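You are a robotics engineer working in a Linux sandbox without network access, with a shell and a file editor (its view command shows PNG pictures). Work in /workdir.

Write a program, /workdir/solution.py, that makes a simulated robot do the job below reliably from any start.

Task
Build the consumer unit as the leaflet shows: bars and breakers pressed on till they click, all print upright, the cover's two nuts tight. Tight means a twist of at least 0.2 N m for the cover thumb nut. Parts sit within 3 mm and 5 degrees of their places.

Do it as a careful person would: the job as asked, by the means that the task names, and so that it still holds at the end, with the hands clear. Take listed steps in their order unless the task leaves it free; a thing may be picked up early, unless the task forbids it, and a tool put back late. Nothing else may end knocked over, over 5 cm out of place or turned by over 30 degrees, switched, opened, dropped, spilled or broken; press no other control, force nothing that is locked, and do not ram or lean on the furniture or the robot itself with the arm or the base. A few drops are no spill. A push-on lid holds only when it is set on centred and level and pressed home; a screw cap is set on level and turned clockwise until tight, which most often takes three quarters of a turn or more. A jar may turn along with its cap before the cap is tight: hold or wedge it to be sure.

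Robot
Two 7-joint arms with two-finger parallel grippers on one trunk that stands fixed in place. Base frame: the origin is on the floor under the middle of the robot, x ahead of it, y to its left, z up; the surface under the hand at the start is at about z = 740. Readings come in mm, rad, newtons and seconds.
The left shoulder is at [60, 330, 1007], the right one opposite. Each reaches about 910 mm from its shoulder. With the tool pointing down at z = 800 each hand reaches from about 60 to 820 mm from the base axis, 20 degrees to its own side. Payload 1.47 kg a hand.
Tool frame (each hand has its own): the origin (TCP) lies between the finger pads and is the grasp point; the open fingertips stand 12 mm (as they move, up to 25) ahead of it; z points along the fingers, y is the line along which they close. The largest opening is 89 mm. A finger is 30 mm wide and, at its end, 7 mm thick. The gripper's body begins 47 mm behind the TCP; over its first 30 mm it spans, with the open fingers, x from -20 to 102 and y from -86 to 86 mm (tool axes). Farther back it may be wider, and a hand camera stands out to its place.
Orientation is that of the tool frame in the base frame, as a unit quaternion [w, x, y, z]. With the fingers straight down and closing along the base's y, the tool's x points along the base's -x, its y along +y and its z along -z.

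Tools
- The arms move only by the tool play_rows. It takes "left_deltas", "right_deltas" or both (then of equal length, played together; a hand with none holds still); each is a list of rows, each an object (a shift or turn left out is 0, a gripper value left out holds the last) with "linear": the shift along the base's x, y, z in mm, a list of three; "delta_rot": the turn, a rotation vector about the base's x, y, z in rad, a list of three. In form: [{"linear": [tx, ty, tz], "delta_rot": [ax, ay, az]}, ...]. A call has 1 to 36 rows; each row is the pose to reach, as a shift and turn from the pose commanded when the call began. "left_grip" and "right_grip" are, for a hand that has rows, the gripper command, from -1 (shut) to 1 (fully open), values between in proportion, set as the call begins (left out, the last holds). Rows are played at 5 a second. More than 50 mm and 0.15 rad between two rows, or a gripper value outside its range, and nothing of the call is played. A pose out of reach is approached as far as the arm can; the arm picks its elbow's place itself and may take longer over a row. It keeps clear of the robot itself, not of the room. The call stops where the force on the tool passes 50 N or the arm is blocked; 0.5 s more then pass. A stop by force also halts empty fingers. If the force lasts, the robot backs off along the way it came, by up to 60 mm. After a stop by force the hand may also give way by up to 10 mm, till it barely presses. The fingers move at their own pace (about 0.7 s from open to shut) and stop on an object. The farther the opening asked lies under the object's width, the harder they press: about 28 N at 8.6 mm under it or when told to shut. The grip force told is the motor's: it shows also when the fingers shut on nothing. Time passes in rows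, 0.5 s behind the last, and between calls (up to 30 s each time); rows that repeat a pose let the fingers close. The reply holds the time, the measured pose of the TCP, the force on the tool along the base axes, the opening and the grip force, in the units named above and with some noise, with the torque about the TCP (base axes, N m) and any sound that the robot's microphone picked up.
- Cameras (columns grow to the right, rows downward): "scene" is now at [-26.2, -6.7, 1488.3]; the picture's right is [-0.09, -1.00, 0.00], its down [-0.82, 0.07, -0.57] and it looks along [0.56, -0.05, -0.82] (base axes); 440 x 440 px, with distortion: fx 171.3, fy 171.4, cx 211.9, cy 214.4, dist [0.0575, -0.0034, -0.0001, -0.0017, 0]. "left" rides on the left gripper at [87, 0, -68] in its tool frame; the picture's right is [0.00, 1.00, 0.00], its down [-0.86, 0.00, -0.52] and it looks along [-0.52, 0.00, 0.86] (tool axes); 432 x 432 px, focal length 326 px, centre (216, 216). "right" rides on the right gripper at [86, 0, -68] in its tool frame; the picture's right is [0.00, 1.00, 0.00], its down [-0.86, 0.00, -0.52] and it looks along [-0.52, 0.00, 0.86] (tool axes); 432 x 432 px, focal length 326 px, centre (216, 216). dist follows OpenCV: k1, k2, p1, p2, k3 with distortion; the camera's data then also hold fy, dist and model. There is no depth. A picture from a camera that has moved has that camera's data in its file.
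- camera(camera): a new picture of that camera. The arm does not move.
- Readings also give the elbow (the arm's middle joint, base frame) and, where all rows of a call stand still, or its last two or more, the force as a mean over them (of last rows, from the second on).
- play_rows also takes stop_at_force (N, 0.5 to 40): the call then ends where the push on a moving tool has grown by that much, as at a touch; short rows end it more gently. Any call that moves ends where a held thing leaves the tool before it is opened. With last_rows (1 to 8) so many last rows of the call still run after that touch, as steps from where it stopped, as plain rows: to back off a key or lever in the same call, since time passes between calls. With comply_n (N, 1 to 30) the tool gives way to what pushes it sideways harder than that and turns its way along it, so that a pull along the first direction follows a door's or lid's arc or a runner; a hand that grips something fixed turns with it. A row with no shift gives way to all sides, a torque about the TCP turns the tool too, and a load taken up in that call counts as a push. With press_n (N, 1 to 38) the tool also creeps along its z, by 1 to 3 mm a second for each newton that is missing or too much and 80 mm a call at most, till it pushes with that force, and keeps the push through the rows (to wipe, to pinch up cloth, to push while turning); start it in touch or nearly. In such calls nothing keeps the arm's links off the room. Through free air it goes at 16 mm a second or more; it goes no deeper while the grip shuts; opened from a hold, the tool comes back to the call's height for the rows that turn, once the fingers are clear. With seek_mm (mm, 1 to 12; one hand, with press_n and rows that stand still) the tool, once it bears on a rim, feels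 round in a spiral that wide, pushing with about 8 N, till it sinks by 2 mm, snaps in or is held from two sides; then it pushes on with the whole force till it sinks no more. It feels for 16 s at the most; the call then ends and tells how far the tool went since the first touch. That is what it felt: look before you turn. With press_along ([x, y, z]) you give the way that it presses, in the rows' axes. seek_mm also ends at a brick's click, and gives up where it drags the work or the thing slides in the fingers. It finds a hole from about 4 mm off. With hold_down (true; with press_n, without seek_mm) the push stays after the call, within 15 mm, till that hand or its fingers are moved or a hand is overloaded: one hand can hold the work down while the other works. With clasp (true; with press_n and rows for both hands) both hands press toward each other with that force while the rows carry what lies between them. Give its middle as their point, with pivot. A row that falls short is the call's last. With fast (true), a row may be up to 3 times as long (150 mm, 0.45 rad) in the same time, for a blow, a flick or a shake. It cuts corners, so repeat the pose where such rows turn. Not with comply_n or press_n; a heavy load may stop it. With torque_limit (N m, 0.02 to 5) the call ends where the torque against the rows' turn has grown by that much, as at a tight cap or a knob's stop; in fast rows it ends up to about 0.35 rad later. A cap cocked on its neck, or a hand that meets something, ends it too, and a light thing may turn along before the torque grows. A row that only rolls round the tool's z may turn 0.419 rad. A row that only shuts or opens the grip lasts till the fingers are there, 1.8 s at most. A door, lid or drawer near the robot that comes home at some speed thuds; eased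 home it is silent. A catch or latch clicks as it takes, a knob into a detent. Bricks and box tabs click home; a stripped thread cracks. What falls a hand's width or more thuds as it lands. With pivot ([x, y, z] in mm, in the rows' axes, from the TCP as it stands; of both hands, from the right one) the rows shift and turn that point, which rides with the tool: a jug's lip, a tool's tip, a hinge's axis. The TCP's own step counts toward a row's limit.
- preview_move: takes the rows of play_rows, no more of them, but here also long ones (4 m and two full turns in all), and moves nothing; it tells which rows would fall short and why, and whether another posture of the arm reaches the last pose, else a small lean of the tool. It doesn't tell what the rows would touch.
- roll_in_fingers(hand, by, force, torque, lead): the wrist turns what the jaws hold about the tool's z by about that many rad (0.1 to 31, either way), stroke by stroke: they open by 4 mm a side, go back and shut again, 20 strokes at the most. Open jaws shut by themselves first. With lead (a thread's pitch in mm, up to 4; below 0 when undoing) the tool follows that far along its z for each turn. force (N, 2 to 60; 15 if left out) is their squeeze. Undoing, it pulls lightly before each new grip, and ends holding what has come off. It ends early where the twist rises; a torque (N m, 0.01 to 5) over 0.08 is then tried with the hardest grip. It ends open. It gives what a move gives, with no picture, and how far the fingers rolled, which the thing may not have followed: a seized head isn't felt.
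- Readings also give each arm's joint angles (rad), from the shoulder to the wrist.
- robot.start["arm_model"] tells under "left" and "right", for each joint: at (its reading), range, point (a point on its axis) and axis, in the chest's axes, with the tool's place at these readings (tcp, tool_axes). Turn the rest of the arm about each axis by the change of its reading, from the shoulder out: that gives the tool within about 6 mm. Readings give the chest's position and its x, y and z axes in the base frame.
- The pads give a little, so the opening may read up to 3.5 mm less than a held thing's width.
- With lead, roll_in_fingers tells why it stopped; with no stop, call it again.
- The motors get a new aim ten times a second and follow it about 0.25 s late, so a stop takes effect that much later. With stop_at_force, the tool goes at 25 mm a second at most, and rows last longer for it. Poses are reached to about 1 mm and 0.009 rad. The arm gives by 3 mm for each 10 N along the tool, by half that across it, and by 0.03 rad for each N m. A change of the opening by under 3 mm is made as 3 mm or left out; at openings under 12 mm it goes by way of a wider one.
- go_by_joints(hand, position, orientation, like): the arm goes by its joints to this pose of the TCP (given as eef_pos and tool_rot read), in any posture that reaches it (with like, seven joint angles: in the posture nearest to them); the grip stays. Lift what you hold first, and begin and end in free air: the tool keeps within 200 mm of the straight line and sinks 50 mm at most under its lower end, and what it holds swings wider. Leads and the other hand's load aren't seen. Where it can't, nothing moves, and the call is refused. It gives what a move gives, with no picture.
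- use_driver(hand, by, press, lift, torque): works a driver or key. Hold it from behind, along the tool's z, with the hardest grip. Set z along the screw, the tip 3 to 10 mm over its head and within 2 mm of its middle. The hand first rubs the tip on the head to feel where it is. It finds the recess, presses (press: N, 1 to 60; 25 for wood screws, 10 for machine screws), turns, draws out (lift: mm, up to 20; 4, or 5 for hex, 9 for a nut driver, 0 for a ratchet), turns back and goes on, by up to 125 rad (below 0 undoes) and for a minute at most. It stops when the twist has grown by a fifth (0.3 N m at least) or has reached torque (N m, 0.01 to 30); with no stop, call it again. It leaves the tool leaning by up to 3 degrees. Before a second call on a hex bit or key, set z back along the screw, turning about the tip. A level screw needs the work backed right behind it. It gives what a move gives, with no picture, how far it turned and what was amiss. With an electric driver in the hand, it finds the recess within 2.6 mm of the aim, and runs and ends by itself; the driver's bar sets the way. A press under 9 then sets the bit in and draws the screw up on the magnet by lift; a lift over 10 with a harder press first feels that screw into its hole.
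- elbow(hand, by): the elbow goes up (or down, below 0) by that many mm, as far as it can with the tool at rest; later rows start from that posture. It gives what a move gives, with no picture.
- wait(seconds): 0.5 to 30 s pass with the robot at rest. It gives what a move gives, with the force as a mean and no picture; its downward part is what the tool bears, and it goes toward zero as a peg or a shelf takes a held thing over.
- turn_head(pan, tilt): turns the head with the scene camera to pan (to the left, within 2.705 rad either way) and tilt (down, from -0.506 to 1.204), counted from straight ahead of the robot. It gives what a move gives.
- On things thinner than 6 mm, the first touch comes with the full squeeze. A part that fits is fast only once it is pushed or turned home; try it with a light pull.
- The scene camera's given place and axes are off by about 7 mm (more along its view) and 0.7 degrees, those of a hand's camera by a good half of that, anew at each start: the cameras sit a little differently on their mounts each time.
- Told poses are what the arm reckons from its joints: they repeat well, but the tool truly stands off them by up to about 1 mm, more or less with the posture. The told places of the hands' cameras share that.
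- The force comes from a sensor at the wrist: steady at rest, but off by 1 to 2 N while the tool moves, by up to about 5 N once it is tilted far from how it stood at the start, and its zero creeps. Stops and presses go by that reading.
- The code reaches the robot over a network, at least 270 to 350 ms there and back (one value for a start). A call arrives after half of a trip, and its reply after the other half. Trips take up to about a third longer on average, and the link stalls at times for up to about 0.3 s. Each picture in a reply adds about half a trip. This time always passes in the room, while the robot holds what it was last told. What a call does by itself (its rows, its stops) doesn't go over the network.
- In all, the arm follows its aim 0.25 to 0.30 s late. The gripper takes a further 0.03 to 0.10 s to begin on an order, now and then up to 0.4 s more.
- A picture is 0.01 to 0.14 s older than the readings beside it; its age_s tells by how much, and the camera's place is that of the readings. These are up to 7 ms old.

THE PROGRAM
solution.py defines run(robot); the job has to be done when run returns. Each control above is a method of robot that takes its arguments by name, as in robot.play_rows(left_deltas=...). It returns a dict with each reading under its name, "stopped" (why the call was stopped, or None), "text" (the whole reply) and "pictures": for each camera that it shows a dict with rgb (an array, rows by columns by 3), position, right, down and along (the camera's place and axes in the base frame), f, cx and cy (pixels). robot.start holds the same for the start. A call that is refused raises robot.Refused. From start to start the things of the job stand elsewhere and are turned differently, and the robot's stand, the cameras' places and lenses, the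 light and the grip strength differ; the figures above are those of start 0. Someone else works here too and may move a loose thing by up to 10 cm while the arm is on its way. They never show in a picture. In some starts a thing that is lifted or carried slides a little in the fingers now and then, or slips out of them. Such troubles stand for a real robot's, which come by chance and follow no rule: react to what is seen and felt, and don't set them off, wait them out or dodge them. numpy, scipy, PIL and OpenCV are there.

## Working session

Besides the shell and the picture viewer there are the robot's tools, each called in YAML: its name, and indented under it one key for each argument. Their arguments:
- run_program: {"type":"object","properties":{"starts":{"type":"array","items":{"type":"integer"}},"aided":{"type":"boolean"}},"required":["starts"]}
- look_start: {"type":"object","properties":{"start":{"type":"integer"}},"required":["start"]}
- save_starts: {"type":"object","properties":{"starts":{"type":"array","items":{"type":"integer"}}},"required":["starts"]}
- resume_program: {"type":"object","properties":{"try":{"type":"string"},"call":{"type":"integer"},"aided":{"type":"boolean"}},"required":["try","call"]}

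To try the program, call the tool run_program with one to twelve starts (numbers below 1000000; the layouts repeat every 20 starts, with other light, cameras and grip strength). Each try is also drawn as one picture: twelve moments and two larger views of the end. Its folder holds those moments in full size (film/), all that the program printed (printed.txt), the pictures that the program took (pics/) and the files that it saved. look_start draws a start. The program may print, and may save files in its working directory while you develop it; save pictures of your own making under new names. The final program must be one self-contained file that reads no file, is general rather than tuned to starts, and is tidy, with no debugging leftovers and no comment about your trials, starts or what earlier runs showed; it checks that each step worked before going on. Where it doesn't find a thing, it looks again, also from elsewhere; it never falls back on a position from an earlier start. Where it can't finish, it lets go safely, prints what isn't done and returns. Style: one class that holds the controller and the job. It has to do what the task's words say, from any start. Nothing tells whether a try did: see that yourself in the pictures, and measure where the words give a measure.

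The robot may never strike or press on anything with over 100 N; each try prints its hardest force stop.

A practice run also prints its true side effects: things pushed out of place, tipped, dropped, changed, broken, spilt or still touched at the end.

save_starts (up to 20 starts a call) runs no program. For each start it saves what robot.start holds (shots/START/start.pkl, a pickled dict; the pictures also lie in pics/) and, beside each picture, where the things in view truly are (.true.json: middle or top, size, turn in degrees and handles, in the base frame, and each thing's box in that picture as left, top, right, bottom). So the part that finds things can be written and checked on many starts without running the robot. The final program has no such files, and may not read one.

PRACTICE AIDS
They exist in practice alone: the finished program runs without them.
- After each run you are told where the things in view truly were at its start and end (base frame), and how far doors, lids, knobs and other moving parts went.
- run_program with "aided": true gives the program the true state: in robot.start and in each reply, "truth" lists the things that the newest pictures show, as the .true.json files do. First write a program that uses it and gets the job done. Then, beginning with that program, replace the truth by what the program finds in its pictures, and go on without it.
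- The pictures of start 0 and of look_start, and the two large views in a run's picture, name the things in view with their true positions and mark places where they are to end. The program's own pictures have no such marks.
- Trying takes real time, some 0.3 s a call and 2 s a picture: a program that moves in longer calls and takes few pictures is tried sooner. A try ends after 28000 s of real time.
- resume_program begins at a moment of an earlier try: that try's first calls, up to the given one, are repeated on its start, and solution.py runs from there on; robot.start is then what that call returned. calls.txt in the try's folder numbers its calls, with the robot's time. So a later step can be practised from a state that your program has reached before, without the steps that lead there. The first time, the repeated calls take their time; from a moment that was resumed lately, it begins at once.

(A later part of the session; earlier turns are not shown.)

run_program:
  starts: [140,141,142,143,144,145]
  aided: true

```text
start 140: the program ran to its end; ended at 551 s after 292 calls; force stops 0; side effects: none; picture: runs/029_start140/film.png
truly, at the start (base frame, mm): consumer unit base middle [515.0, -100.0, 776.0], turned -90.0 degrees; consumer unit cover middle [402.0, -367.0, 750.0], turned 16.0 degrees; neutral terminal bar middle [290.0, -139.0, 747.0], turned 89.0 degrees; earth terminal bar middle [351.0, -159.0, 747.0], turned -29.0 degrees; insulated busbar middle [459.0, 127.0, 746.0], turned -97.0 degrees; main switch module middle [308.0, 359.0, 758.0], turned 178.0 degrees; earth leakage module middle [385.0, 202.0, 758.0], turned -179.0 degrees; hob breaker module middle [563.0, 136.0, 749.0], turned -36.0 degrees;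 oven breaker module middle [478.0, 360.0, 749.0], turned -93.0 degrees; socket breaker module middle [338.0, 81.0, 749.0], turned -148.0 degrees; fridge breaker module middle [299.0, 181.0, 749.0], turned -18.0 degrees; light breaker module middle [689.0, 16.0, 749.0], turned 88.0 degrees; cover thumb nut middle [709.0, -295.0, 748.0], turned -144.0 degrees; cover thumb nut middle [620.0, -461.0, 748.0], turned -85.0 degrees
truly, at the end (base frame, mm): consumer unit base middle [515.0, -100.0, 776.0], turned -90.0 degrees; consumer unit cover middle [402.0, -367.0, 750.0], turned 16.0 degrees; neutral terminal bar middle [290.0, -139.0, 747.0], turned 89.0 degrees; earth terminal bar middle [351.0, -159.0, 747.0], turned -29.0 degrees; insulated busbar middle [459.0, 127.0, 746.0], turned -97.0 degrees; main switch module middle [308.0, 359.0, 758.0], turned 178.0 degrees; earth leakage module middle [385.0, 202.0, 758.0], turned -179.0 degrees; hob breaker module middle [563.0, 136.0, 749.0], turned -36.0 degrees; oven breaker module middle [478.0, 360.0, 749.0], turned -93.0 degrees; socket breaker module middle [338.0, 81.0, 749.0], turned -148.0 degrees; fridge breaker module middle [299.0, 181.0, 749.0], turned -18.0 degrees; light breaker module middle [689.0, 16.0, 749.0], turned 88.0 degrees; cover thumb nut middle [359.0, -91.0, 753.0], turned -44.0 degrees; cover thumb nut middle [620.0, -461.0, 748.0], turned -85.0 degrees
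Stopped at the first nut: there is no room for the arm. Not done: first nut.

start 141: the program ran to its end; ended at 414 s after 207 calls; force stops 0; side effects: none; picture: runs/029_start141/film.png
truly, at the start (base frame, mm): consumer unit base middle [541.0, -105.0, 776.0], turned 12.0 degrees; consumer unit cover middle [388.0, -369.0, 750.0], turned -90.0 degrees; neutral terminal bar middle [352.0, 131.0, 747.0], turned 100.0 degrees; earth terminal bar middle [302.0, -9.0, 753.0], turned -87.0 degrees; insulated busbar middle [365.0, -88.0, 753.0], turned -95.0 degrees; main switch module middle [539.0, 202.0, 758.0], turned -134.0 degrees; earth leakage module middle [620.0, 82.0, 758.0], turned 86.0 degrees; hob breaker module middle [371.0, 389.0, 749.0], turned -39.0 degrees; oven breaker module middle [315.0, 239.0, 749.0], turned 25.0 degrees; socket breaker module middle [384.0, 271.0, 749.0], turned -65.0 degrees; fridge breaker module middle [561.0, 353.0, 749.0], turned 22.0 degrees; light breaker module middle [475.0, 154.0, 749.0], turned -88.0 degrees; cover thumb nut middle [621.0, -482.0, 748.0], turned -55.0 degrees; cover thumb nut middle [613.0, -315.0, 748.0], turned 42.0 degrees
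truly, at the end (base frame, mm): consumer unit base middle [540.0, -105.0, 776.0], turned 11.0 degrees; consumer unit cover middle [388.0, -369.0, 750.0], turned -90.0 degrees; neutral terminal bar middle [352.0, 131.0, 747.0], turned 100.0 degrees; earth terminal bar middle [302.0, -9.0, 753.0], turned -87.0 degrees; insulated busbar middle [365.0, -88.0, 753.0], turned -95.0 degrees; main switch module middle [539.0, 202.0, 758.0], turned -134.0 degrees; earth leakage module middle [620.0, 82.0, 758.0], turned 86.0 degrees; hob breaker module middle [371.0, 389.0, 749.0], turned -39.0 degrees; oven breaker module middle [315.0, 239.0, 749.0], turned 25.0 degrees; socket breaker module middle [384.0, 271.0, 749.0], turned -65.0 degrees; fridge breaker module middle [561.0, 353.0, 749.0], turned 22.0 degrees; light breaker module middle [475.0, 154.0, 749.0], turned -88.0 degrees; cover thumb nut middle [639.0, -85.0, 811.0], turned -137.0 degrees; cover thumb nut middle [613.0, -315.0, 748.0], turned 42.0 degrees

start 142: the program ran to its end; ended at 722 s after 338 calls; force stops 0; side effects: none; picture: runs/029_start142/film.png
truly, at the start (base frame, mm): consumer unit base middle [441.0, -100.0, 776.0], turned -91.0 degrees; consumer unit cover middle [364.0, -413.0, 750.0], turned -101.0 degrees; neutral terminal bar middle [288.0, -61.0, 747.0], turned 87.0 degrees; earth terminal bar middle [247.0, 51.0, 747.0], turned 129.0 degrees; insulated busbar middle [233.0, -123.0, 746.0], turned 95.0 degrees; main switch module middle [378.0, 103.0, 758.0], turned 102.0 degrees; earth leakage module middle [421.0, 350.0, 758.0], turned -159.0 degrees; hob breaker module middle [233.0, 230.0, 749.0], turned -135.0 degrees; oven breaker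 module middle [434.0, 228.0, 749.0], turned 128.0 degrees; socket breaker module middle [496.0, 106.0, 749.0], turned -29.0 degrees; fridge breaker module middle [560.0, 220.0, 749.0], turned -10.0 degrees; light breaker module middle [350.0, 231.0, 749.0], turned 63.0 degrees; cover thumb nut middle [541.0, -303.0, 748.0], turned 125.0 degrees; cover thumb nut middle [665.0, -326.0, 748.0], turned 133.0 degrees
truly, at the end (base frame, mm): consumer unit base middle [441.0, -99.0, 776.0], turned -91.0 degrees; consumer unit cover middle [364.0, -413.0, 750.0], turned -101.0 degrees; neutral terminal bar middle [288.0, -61.0, 747.0], turned 87.0 degrees; earth terminal bar middle [247.0, 51.0, 747.0], turned 129.0 degrees; insulated busbar middle [233.0, -123.0, 746.0], turned 95.0 degrees; main switch module middle [378.0, 103.0, 758.0], turned 102.0 degrees; earth leakage module middle [421.0, 350.0, 758.0], turned -159.0 degrees; hob breaker module middle [233.0, 230.0, 749.0], turned -135.0 degrees; oven breaker module middle [434.0, 228.0, 749.0], turned 128.0 degrees; socket breaker module middle [496.0, 106.0, 749.0], turned -29.0 degrees; fridge breaker module middle [560.0, 220.0, 749.0], turned -10.0 degrees; light breaker module middle [350.0, 231.0, 749.0], turned 63.0 degrees; cover thumb nut middle [541.0, -303.0, 748.0], turned 125.0 degrees; cover thumb nut middle [440.0, -200.0, 811.0], turned -6.0 degrees

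start 143: the program ran to its end; ended at 330 s after 159 calls; force stops 0; side effects: none; picture: runs/029_start143/film.png
truly, at the start (base frame, mm): consumer unit base middle [515.0, -100.0, 776.0], turned -90.0 degrees; consumer unit cover middle [432.0, -394.0, 750.0], turned -177.0 degrees; neutral terminal bar middle [317.0, -172.0, 747.0], turned 60.0 degrees; earth terminal bar middle [306.0, 31.0, 747.0], turned 100.0 degrees; insulated busbar middle [383.0, -77.0, 746.0], turned 92.0 degrees; main switch module middle [521.0, 89.0, 758.0], turned -55.0 degrees; earth leakage module middle [418.0, 236.0, 758.0], turned -91.0 degrees; hob breaker module middle [449.0, 381.0, 749.0], turned 149.0 degrees; oven breaker module middle [627.0, 126.0, 749.0], turned 135.0 degrees; socket breaker module middle [391.0, 155.0, 749.0], turned -106.0 degrees; fridge breaker module middle [539.0, 252.0, 749.0], turned -15.0 degrees; light breaker module middle [343.0, 376.0, 749.0], turned -141.0 degrees; cover thumb nut middle [616.0, -406.0, 748.0], turned -32.0 degrees; cover thumb nut middle [666.0, -112.0, 748.0], turned 50.0 degrees; leaflet middle [823.0, -117.0, 873.0], turned -97.0 degrees
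truly, at the end (base frame, mm): consumer unit base middle [514.0, -100.0, 776.0], turned -90.0 degrees; consumer unit cover middle [432.0, -394.0, 750.0], turned -177.0 degrees; neutral terminal bar middle [317.0, -172.0, 747.0], turned 60.0 degrees; earth terminal bar middle [306.0, 31.0, 747.0], turned 100.0 degrees; insulated busbar middle [383.0, -77.0, 746.0], turned 92.0 degrees; main switch module middle [521.0, 89.0, 758.0], turned -55.0 degrees; earth leakage module middle [418.0, 236.0, 758.0], turned -91.0 degrees; hob breaker module middle [449.0, 381.0, 749.0], turned 149.0 degrees; oven breaker module middle [627.0, 126.0, 749.0], turned 135.0 degrees; socket breaker module middle [391.0, 155.0, 749.0], turned -106.0 degrees; fridge breaker module middle [539.0, 252.0, 749.0], turned -15.0 degrees; light breaker module middle [343.0, 376.0, 749.0], turned -141.0 degrees; cover thumb nut middle [514.0, -201.0, 811.0], turned 95.0 degrees; cover thumb nut middle [666.0, -112.0, 748.0], turned 50.0 degrees

start 144: the program ran to its end; ended at 556 s after 269 calls; force stops 0; side effects: none; picture: runs/029_start144/film.png
truly, at the start (base frame, mm): consumer unit base middle [452.0, -6.0, 776.0], turned -87.0 degrees; consumer unit cover middle [366.0, -365.0, 750.0], turned 27.0 degrees; neutral terminal bar middle [483.0, -178.0, 747.0], turned 161.0 degrees; earth terminal bar middle [250.0, 93.0, 747.0], turned -53.0 degrees; insulated busbar middle [323.0, 45.0, 753.0], turned -89.0 degrees; main switch module middle [272.0, 221.0, 758.0], turned 128.0 degrees; earth leakage module middle [613.0, -62.0, 758.0], turned 155.0 degrees; hob breaker module middle [433.0, 405.0, 749.0], turned -59.0 degrees; oven breaker module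 middle [613.0, 317.0, 749.0], turned 31.0 degrees; socket breaker module middle [387.0, 228.0, 749.0], turned 162.0 degrees; fridge breaker module middle [317.0, 501.0, 749.0], turned 177.0 degrees; light breaker module middle [317.0, 376.0, 749.0], turned 96.0 degrees; cover thumb nut middle [312.0, -181.0, 748.0], turned 93.0 degrees; cover thumb nut middle [597.0, -273.0, 748.0], turned 162.0 degrees; leaflet middle [782.0, -37.0, 873.0], turned -91.0 degrees
truly, at the end (base frame, mm): consumer unit base middle [452.0, -5.0, 776.0], turned -87.0 degrees; consumer unit cover middle [366.0, -365.0, 750.0], turned 27.0 degrees; neutral terminal bar middle [483.0, -178.0, 747.0], turned 161.0 degrees; earth terminal bar middle [250.0, 93.0, 747.0], turned -53.0 degrees; insulated busbar middle [323.0, 45.0, 753.0], turned -89.0 degrees; main switch module middle [272.0, 221.0, 758.0], turned 128.0 degrees; earth leakage module middle [613.0, -62.0, 758.0], turned 155.0 degrees; hob breaker module middle [433.0, 405.0, 749.0], turned -59.0 degrees; oven breaker module middle [613.0, 317.0, 749.0], turned 31.0 degrees; socket breaker module middle [387.0, 228.0, 749.0], turned 162.0 degrees; fridge breaker module middle [317.0, 501.0, 749.0], turned 177.0 degrees; light breaker module middle [317.0, 376.0, 749.0], turned 96.0 degrees; cover thumb nut middle [312.0, -181.0, 748.0], turned 93.0 degrees; cover thumb nut middle [458.0, -106.0, 811.0], turned 92.0 degrees

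start 145: the program ran to its end; ended at 476 s after 231 calls; force stops 0; side effects: none; picture: runs/029_start145/film.png
truly, at the start (base frame, mm): consumer unit base middle [556.0, -68.0, 776.0], turned -86.0 degrees; consumer unit cover middle [478.0, -458.0, 750.0], turned -8.0 degrees; neutral terminal bar middle [376.0, 94.0, 747.0], turned 75.0 degrees; earth terminal bar middle [396.0, -261.0, 747.0], turned -165.0 degrees; insulated busbar middle [382.0, -45.0, 753.0], turned -103.0 degrees; main switch module middle [475.0, 130.0, 758.0], turned -19.0 degrees; earth leakage module middle [713.0, 124.0, 758.0], turned -179.0 degrees; hob breaker module middle [408.0, 429.0, 749.0], turned 7.0 degrees; oven breaker module middle [340.0, 242.0, 749.0], turned -178.0 degrees; socket breaker module middle [638.0, 240.0, 749.0], turned -129.0 degrees; fridge breaker module middle [492.0, 281.0, 749.0], turned -173.0 degrees; light breaker module middle [612.0, 126.0, 749.0], turned -78.0 degrees; cover thumb nut middle [539.0, -282.0, 748.0], turned -135.0 degrees; cover thumb nut middle [700.0, -283.0, 748.0], turned -1.0 degrees
truly, at the end (base frame, mm): consumer unit base middle [556.0, -67.0, 776.0], turned -86.0 degrees; consumer unit cover middle [478.0, -458.0, 750.0], turned -8.0 degrees; neutral terminal bar middle [376.0, 94.0, 747.0], turned 75.0 degrees; earth terminal bar middle [396.0, -261.0, 747.0], turned -165.0 degrees; insulated busbar middle [382.0, -45.0, 753.0], turned -103.0 degrees; main switch module middle [475.0, 130.0, 758.0], turned -19.0 degrees; earth leakage module middle [713.0, 124.0, 758.0], turned -179.0 degrees; hob breaker module middle [408.0, 429.0, 749.0], turned 7.0 degrees; oven breaker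 module middle [340.0, 242.0, 749.0], turned -178.0 degrees; socket breaker module middle [638.0, 240.0, 749.0], turned -129.0 degrees; fridge breaker module middle [492.0, 281.0, 749.0], turned -173.0 degrees; light breaker module middle [612.0, 126.0, 749.0], turned -78.0 degrees; cover thumb nut middle [539.0, -282.0, 748.0], turned -135.0 degrees; cover thumb nut middle [563.0, -168.0, 811.0], turned 43.0 degrees
```

```bash
cd /workdir; ls; ls src dev; wc -l src/*
```

```text
__pycache__
dev
mk.sh
pics
runs
shots
solution.py
src
start0
v
dev:
base.py
basedet.py
cal2.py
cams17.pkl
crop.py
det.py
dg.sh
e1.py
e2.py
e3.py
e4.py
e5.py
e6.py
e7.py
ed.py
fing.py
fing2.py
flip.py
flip2.py
hist.py
hooks.py
hooks2.py
hooks3.py
hooks3_chaos.txt
hooks3_lean.txt
insp.py
kin.py
lay.py
lg.sh
lookscore.py
mb.pkl
mb.py
mb2.py
mc.py
meas.py
mm.py
mont.py
nutcol.py
nutdet.py
off.py
pa.py
pb.py
picks.py
postures.pkl
pr.sh
ptest.py
rect.py
seats.py
seatstat.py
sh.py
survscore.py
t1.py
t10.py
t11.py
t12.py
t13.py
t2.py
t3.py
t4.py
t5.py
t6.py
t7.py
t8.py
t9.py
tcases.pkl
tcases.py
tdbg.py
teval.py
tilts.py
tr.py
tumb.py
vt.py

src:
p1_geometry.py
p2_models.py
p3_motion.py
p4_vision.py
p5_search.py
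p6_plan.py
p7_job.py
   189 src/p1_geometry.py
   279 src/p2_models.py
   320 src/p3_motion.py
   259 src/p4_vision.py
   386 src/p5_search.py
   191 src/p6_plan.py
   403 src/p7_job.py
  2027 total
```

```bash
cd /workdir; cat dev/hooks3.py; ls runs | tail -20; for s in 140 141 142 143 144 145; do echo == $s; grep -E "TROUBLE|DONE|==|noted" runs/029_start$s/log.txt | cut -c1-220 | head -40; done
```

```text
# nut flip experiment
def dev_run(p):
    global PARTS
    PARTS = NUTS[:1]
    b = Builder(p); b.explore()
    if 'first nut' not in b.poses: b.search()
    b.laid['first nut'] = -Z; b.note('first nut', b.poses['first nut'])
    def tighten(self, name): log('WOULD TIGHTEN')
    Builder.tighten = tighten
    def after(s, r, t, name, pose):
        if name == 'first nut': log('    noted', pose6(s.poses[name]), 'up', float(s.poses[name][2, 2]), [(t['centre'], t['tilt']) for t in s.robot.truth or [] if 'nut' in t['name']])
    _wrap('note', after)
    b.build()
026_start93
027_start113
027_start66
027_start87
027_start93
027_start99
028_start120
028_start121
028_start122
028_start124
028_start125
028_start126
028_start128
028_start130
029_start140
029_start141
029_start142
029_start143
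029_start144
029_start145
== 140
== explore @0 []
== search @55 []
== pick @67 first nut []
== pass_on @80 right ['first nut']
== search @85 []
    noted [509.29  67.85 751.9   67.76 -74.26  75.12] up -0.014 [([509.0, 60.0, 753.0], 90), ([620.0, -461.0, 748.0], 0)]
== pick @97 first nut []
== pass_on @110 left ['first nut']
== search @114 []
    noted [507.55  68.99 752.61  69.21 -78.8   82.8 ] up -0.041 [([509.0, 61.0, 753.0], 90), ([620.0, -461.0, 748.0], 0)]
== pick @125 first nut []
== pass_on @139 right ['first nut']
TROUBLE advance it is the other way round
== pass_on @155 right ['first nut']
== search @159 []
    noted [364.36 -86.96 752.    -0.78 -89.73  77.65] up 0.154 [([359.0, -91.0, 753.0], 90), ([620.0, -461.0, 748.0], 0)]
== pick @170 first nut []
TROUBLE advance there is no room for the arm
== pick @172 first nut []
TROUBLE advance there is no room for the arm
== look_over @173 []
== pick @199 first nut []
TROUBLE advance there is no room for the arm
== pick @201 first nut []
TROUBLE advance there is no room for the arm
== pick @202 first nut []
TROUBLE advance there is no room for the arm
== look_over @203 []
== pick @229 first nut []
TROUBLE advance there is no room for the arm
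== pick @231 first nut []
TROUBLE advance there is no room for the arm
== pick @232 first nut []
TROUBLE advance there is no room for the arm
== look_over @233 []
== pick @259 first nut []
TROUBLE advance there is no room for the arm
== pick @261 first nut []
TROUBLE advance there is no room for the arm
== pick @262 first nut []
== 141
== explore @0 []
== pick @56 first nut []
TROUBLE advance it has to be taken in another way
== pick @63 first nut []
== pass_on @77 right ['first nut']
== search @82 []
    noted [441.    62.7  750.66  98.84 -46.02 102.29] up 0.010 [([446.0, 58.0, 753.0], 90), ([613.0, -315.0, 748.0], 0)]
== pick @94 first nut []
TROUBLE advance it has to be taken in another way
== pick @100 first nut []
== pass_on @112 right ['first nut']
TROUBLE advance it is the other way round
== pass_on @128 right ['first nut']
== search @133 []
    noted [455.86  52.14 754.58 -33.31 -86.79 -38.19] up -0.012 [([450.0, 59.0, 753.0], 90), ([613.0, -315.0, 748.0], 0)]
== look_over @144 []
== pick @170 first nut []
TROUBLE advance it has to be taken in another way
== pick @175 first nut []
== pass_on @188 right ['first nut']
== fasten @206 first nut []
DONE first nut t 410.300
== withdraw @206 []
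== 142
== explore @0 []
== pick @59 first nut []
== pass_on @74 right ['first nut']
== search @79 []
    noted [629.85  34.76 750.58  84.82  35.77  37.04] up 0.001 [([541.0, -303.0, 748.0], 0), ([636.0, 30.0, 753.0], 90)]
== pick @91 first nut []
== pass_on @104 right ['first nut']
== search @108 []
    noted [595.6  -56.23 752.25  98.73 -63.19 113.11] up -0.013 [([541.0, -303.0, 748.0], 0), ([602.0, -61.0, 753.0], 90)]
== pick @119 first nut []
== pass_on @134 right ['first nut']
TROUBLE advance it is the other way round
== pass_on @148 right ['first nut']
== search @152 []
    noted [622.17  33.44 751.31  88.51  24.51  46.86] up 0.027 [([541.0, -303.0, 748.0], 0), ([628.0, 27.0, 753.0], 90)]
== pick @164 first nut []
TROUBLE advance the fingers did not get hold of it
== search @176 []
    noted [ 670.18   72.51  750.35 -105.17   25.97 -112.85] up 0.081 [([541.0, -303.0, 748.0], 0), ([677.0, 72.0, 753.0], 90)]
== pick @188 first nut []
== pass_on @201 left ['first nut']
== search @205 []
    noted [ 593.97  -56.22  753.22 -105.77   34.03 -105.48] up 0.005 [([541.0, -303.0, 748.0], 0), ([602.0, -57.0, 753.0], 90)]
== pick @217 first nut []
== pass_on @231 left ['first nut']
== search @235 []
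    noted [ 592.88  -60.    752.79 -124.34    3.26 -126.61] up 0.018 [([541.0, -303.0, 748.0], 0), ([601.0, -60.0, 753.0], 90)]
== pick @247 first nut []
TROUBLE advance it has to be taken in another way
== look_over @253 []
== pick @279 first nut []
== pass_on @293 right ['first nut']
== search @297 []
    noted [599.1  -50.28 752.48  88.43  -1.35   6.35] up 0.028 [([541.0, -303.0, 748.0], 0), ([600.0, -58.0, 753.0], 90)]
== pick @308 first nut []
== pass_on @321 right ['first nut']
== fasten @337 first nut []
DONE first nut t 719.600
== withdraw @337 []
== 143
== explore @0 []
== pick @54 first nut []
== pass_on @67 right ['first nut']
== search @72 []
    noted [417.89  69.11 752.86  88.88  28.37 -22.11] up -0.044 [([418.0, 61.0, 753.0], 90), ([666.0, -112.0, 748.0], 0)]
== pick @84 first nut []
== pass_on @96 left ['first nut']
TROUBLE advance it is the other way round
== pass_on @110 left ['first nut']
== search @118 []
    noted [411.41  61.07 752.   -18.77  86.79 -22.69] up 0.034 [([420.0, 61.0, 753.0], 90), ([666.0, -112.0, 748.0], 0)]
== pick @129 first nut []
== pass_on @142 right ['first nut']
== fasten @158 first nut []
DONE first nut t 326.300
== withdraw @158 []
== 144
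== explore @0 []
== pick @59 first nut []
TROUBLE advance it has to be taken in another way
== pick @64 first nut []
== pass_on @77 right ['first nut']
== search @83 []
    noted [ 405.76 -192.15  755.52 -179.9    -5.94    0.  ] up -1.000 []
== pick @95 first nut []
TROUBLE advance there is no room for the arm
== pick @97 first nut []
TROUBLE advance there is no room for the arm
== look_over @98 []
== pick @124 first nut []
TROUBLE advance it has to be taken in another way
== pick @129 first nut []
== search @139 []
    noted [ 382.91 -168.87  755.52  180.     -0.55    0.  ] up -1.000 []
== pick @151 first nut []
TROUBLE advance there is no room for the arm
== pick @153 first nut []
TROUBLE advance there is no room for the arm
== look_over @154 []
== pick @180 first nut []
== pass_on @192 left ['first nut']
== search @196 []
    noted [ 390.05 -180.08  755.52 -179.48   13.71   -0.  ] up -1.000 []
== pick @207 first nut []
== pass_on @219 right ['first nut']
== search @225 []
    noted [ 398.28 -186.48  753.02  -55.15  -68.33  -11.29] up 0.041 [([312.0, -181.0, 748.0], 0), ([393.0, -181.0, 753.0], 90)]
== pick @235 first nut []
== pass_on @248 left ['first nut']
== fasten @267 first nut []
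DONE first nut t 548.800
== withdraw @267 []
== 145
== explore @0 []
== pick @57 first nut []
TROUBLE advance it has to be taken in another way
== pick @62 first nut []
TROUBLE advance it has to be taken in another way
== pick @67 first nut []
== pass_on @80 right ['first nut']
== search @85 []
    noted [ 408.36 -189.41  752.16  -60.    -84.63  -81.57] up -0.031 [([539.0, -282.0, 748.0], 0), ([408.0, -182.0, 753.0], 90)]
== pick @95 first nut []
== pass_on @111 left ['first nut']
TROUBLE advance it is the other way round
== pass_on @129 left ['first nut']
== search @134 []
    noted [ 413.69 -120.9   751.42  -36.24   84.03   39.7 ] up 0.016 [([539.0, -282.0, 748.0], 0), ([419.0, -116.0, 753.0], 90)]
== look_over @145 []
== pick @171 first nut []
== pass_on @183 left ['first nut']
== search @187 []
    noted [ 426.31 -118.46  751.23  113.82  -15.94 -125.87] up 0.097 [([539.0, -282.0, 748.0], 0), ([419.0, -120.0, 753.0], 90)]
== pick @199 first nut []
== pass_on @213 left ['first nut']
== fasten @230 first nut []
DONE first nut t 472.200
== withdraw @230 []
```

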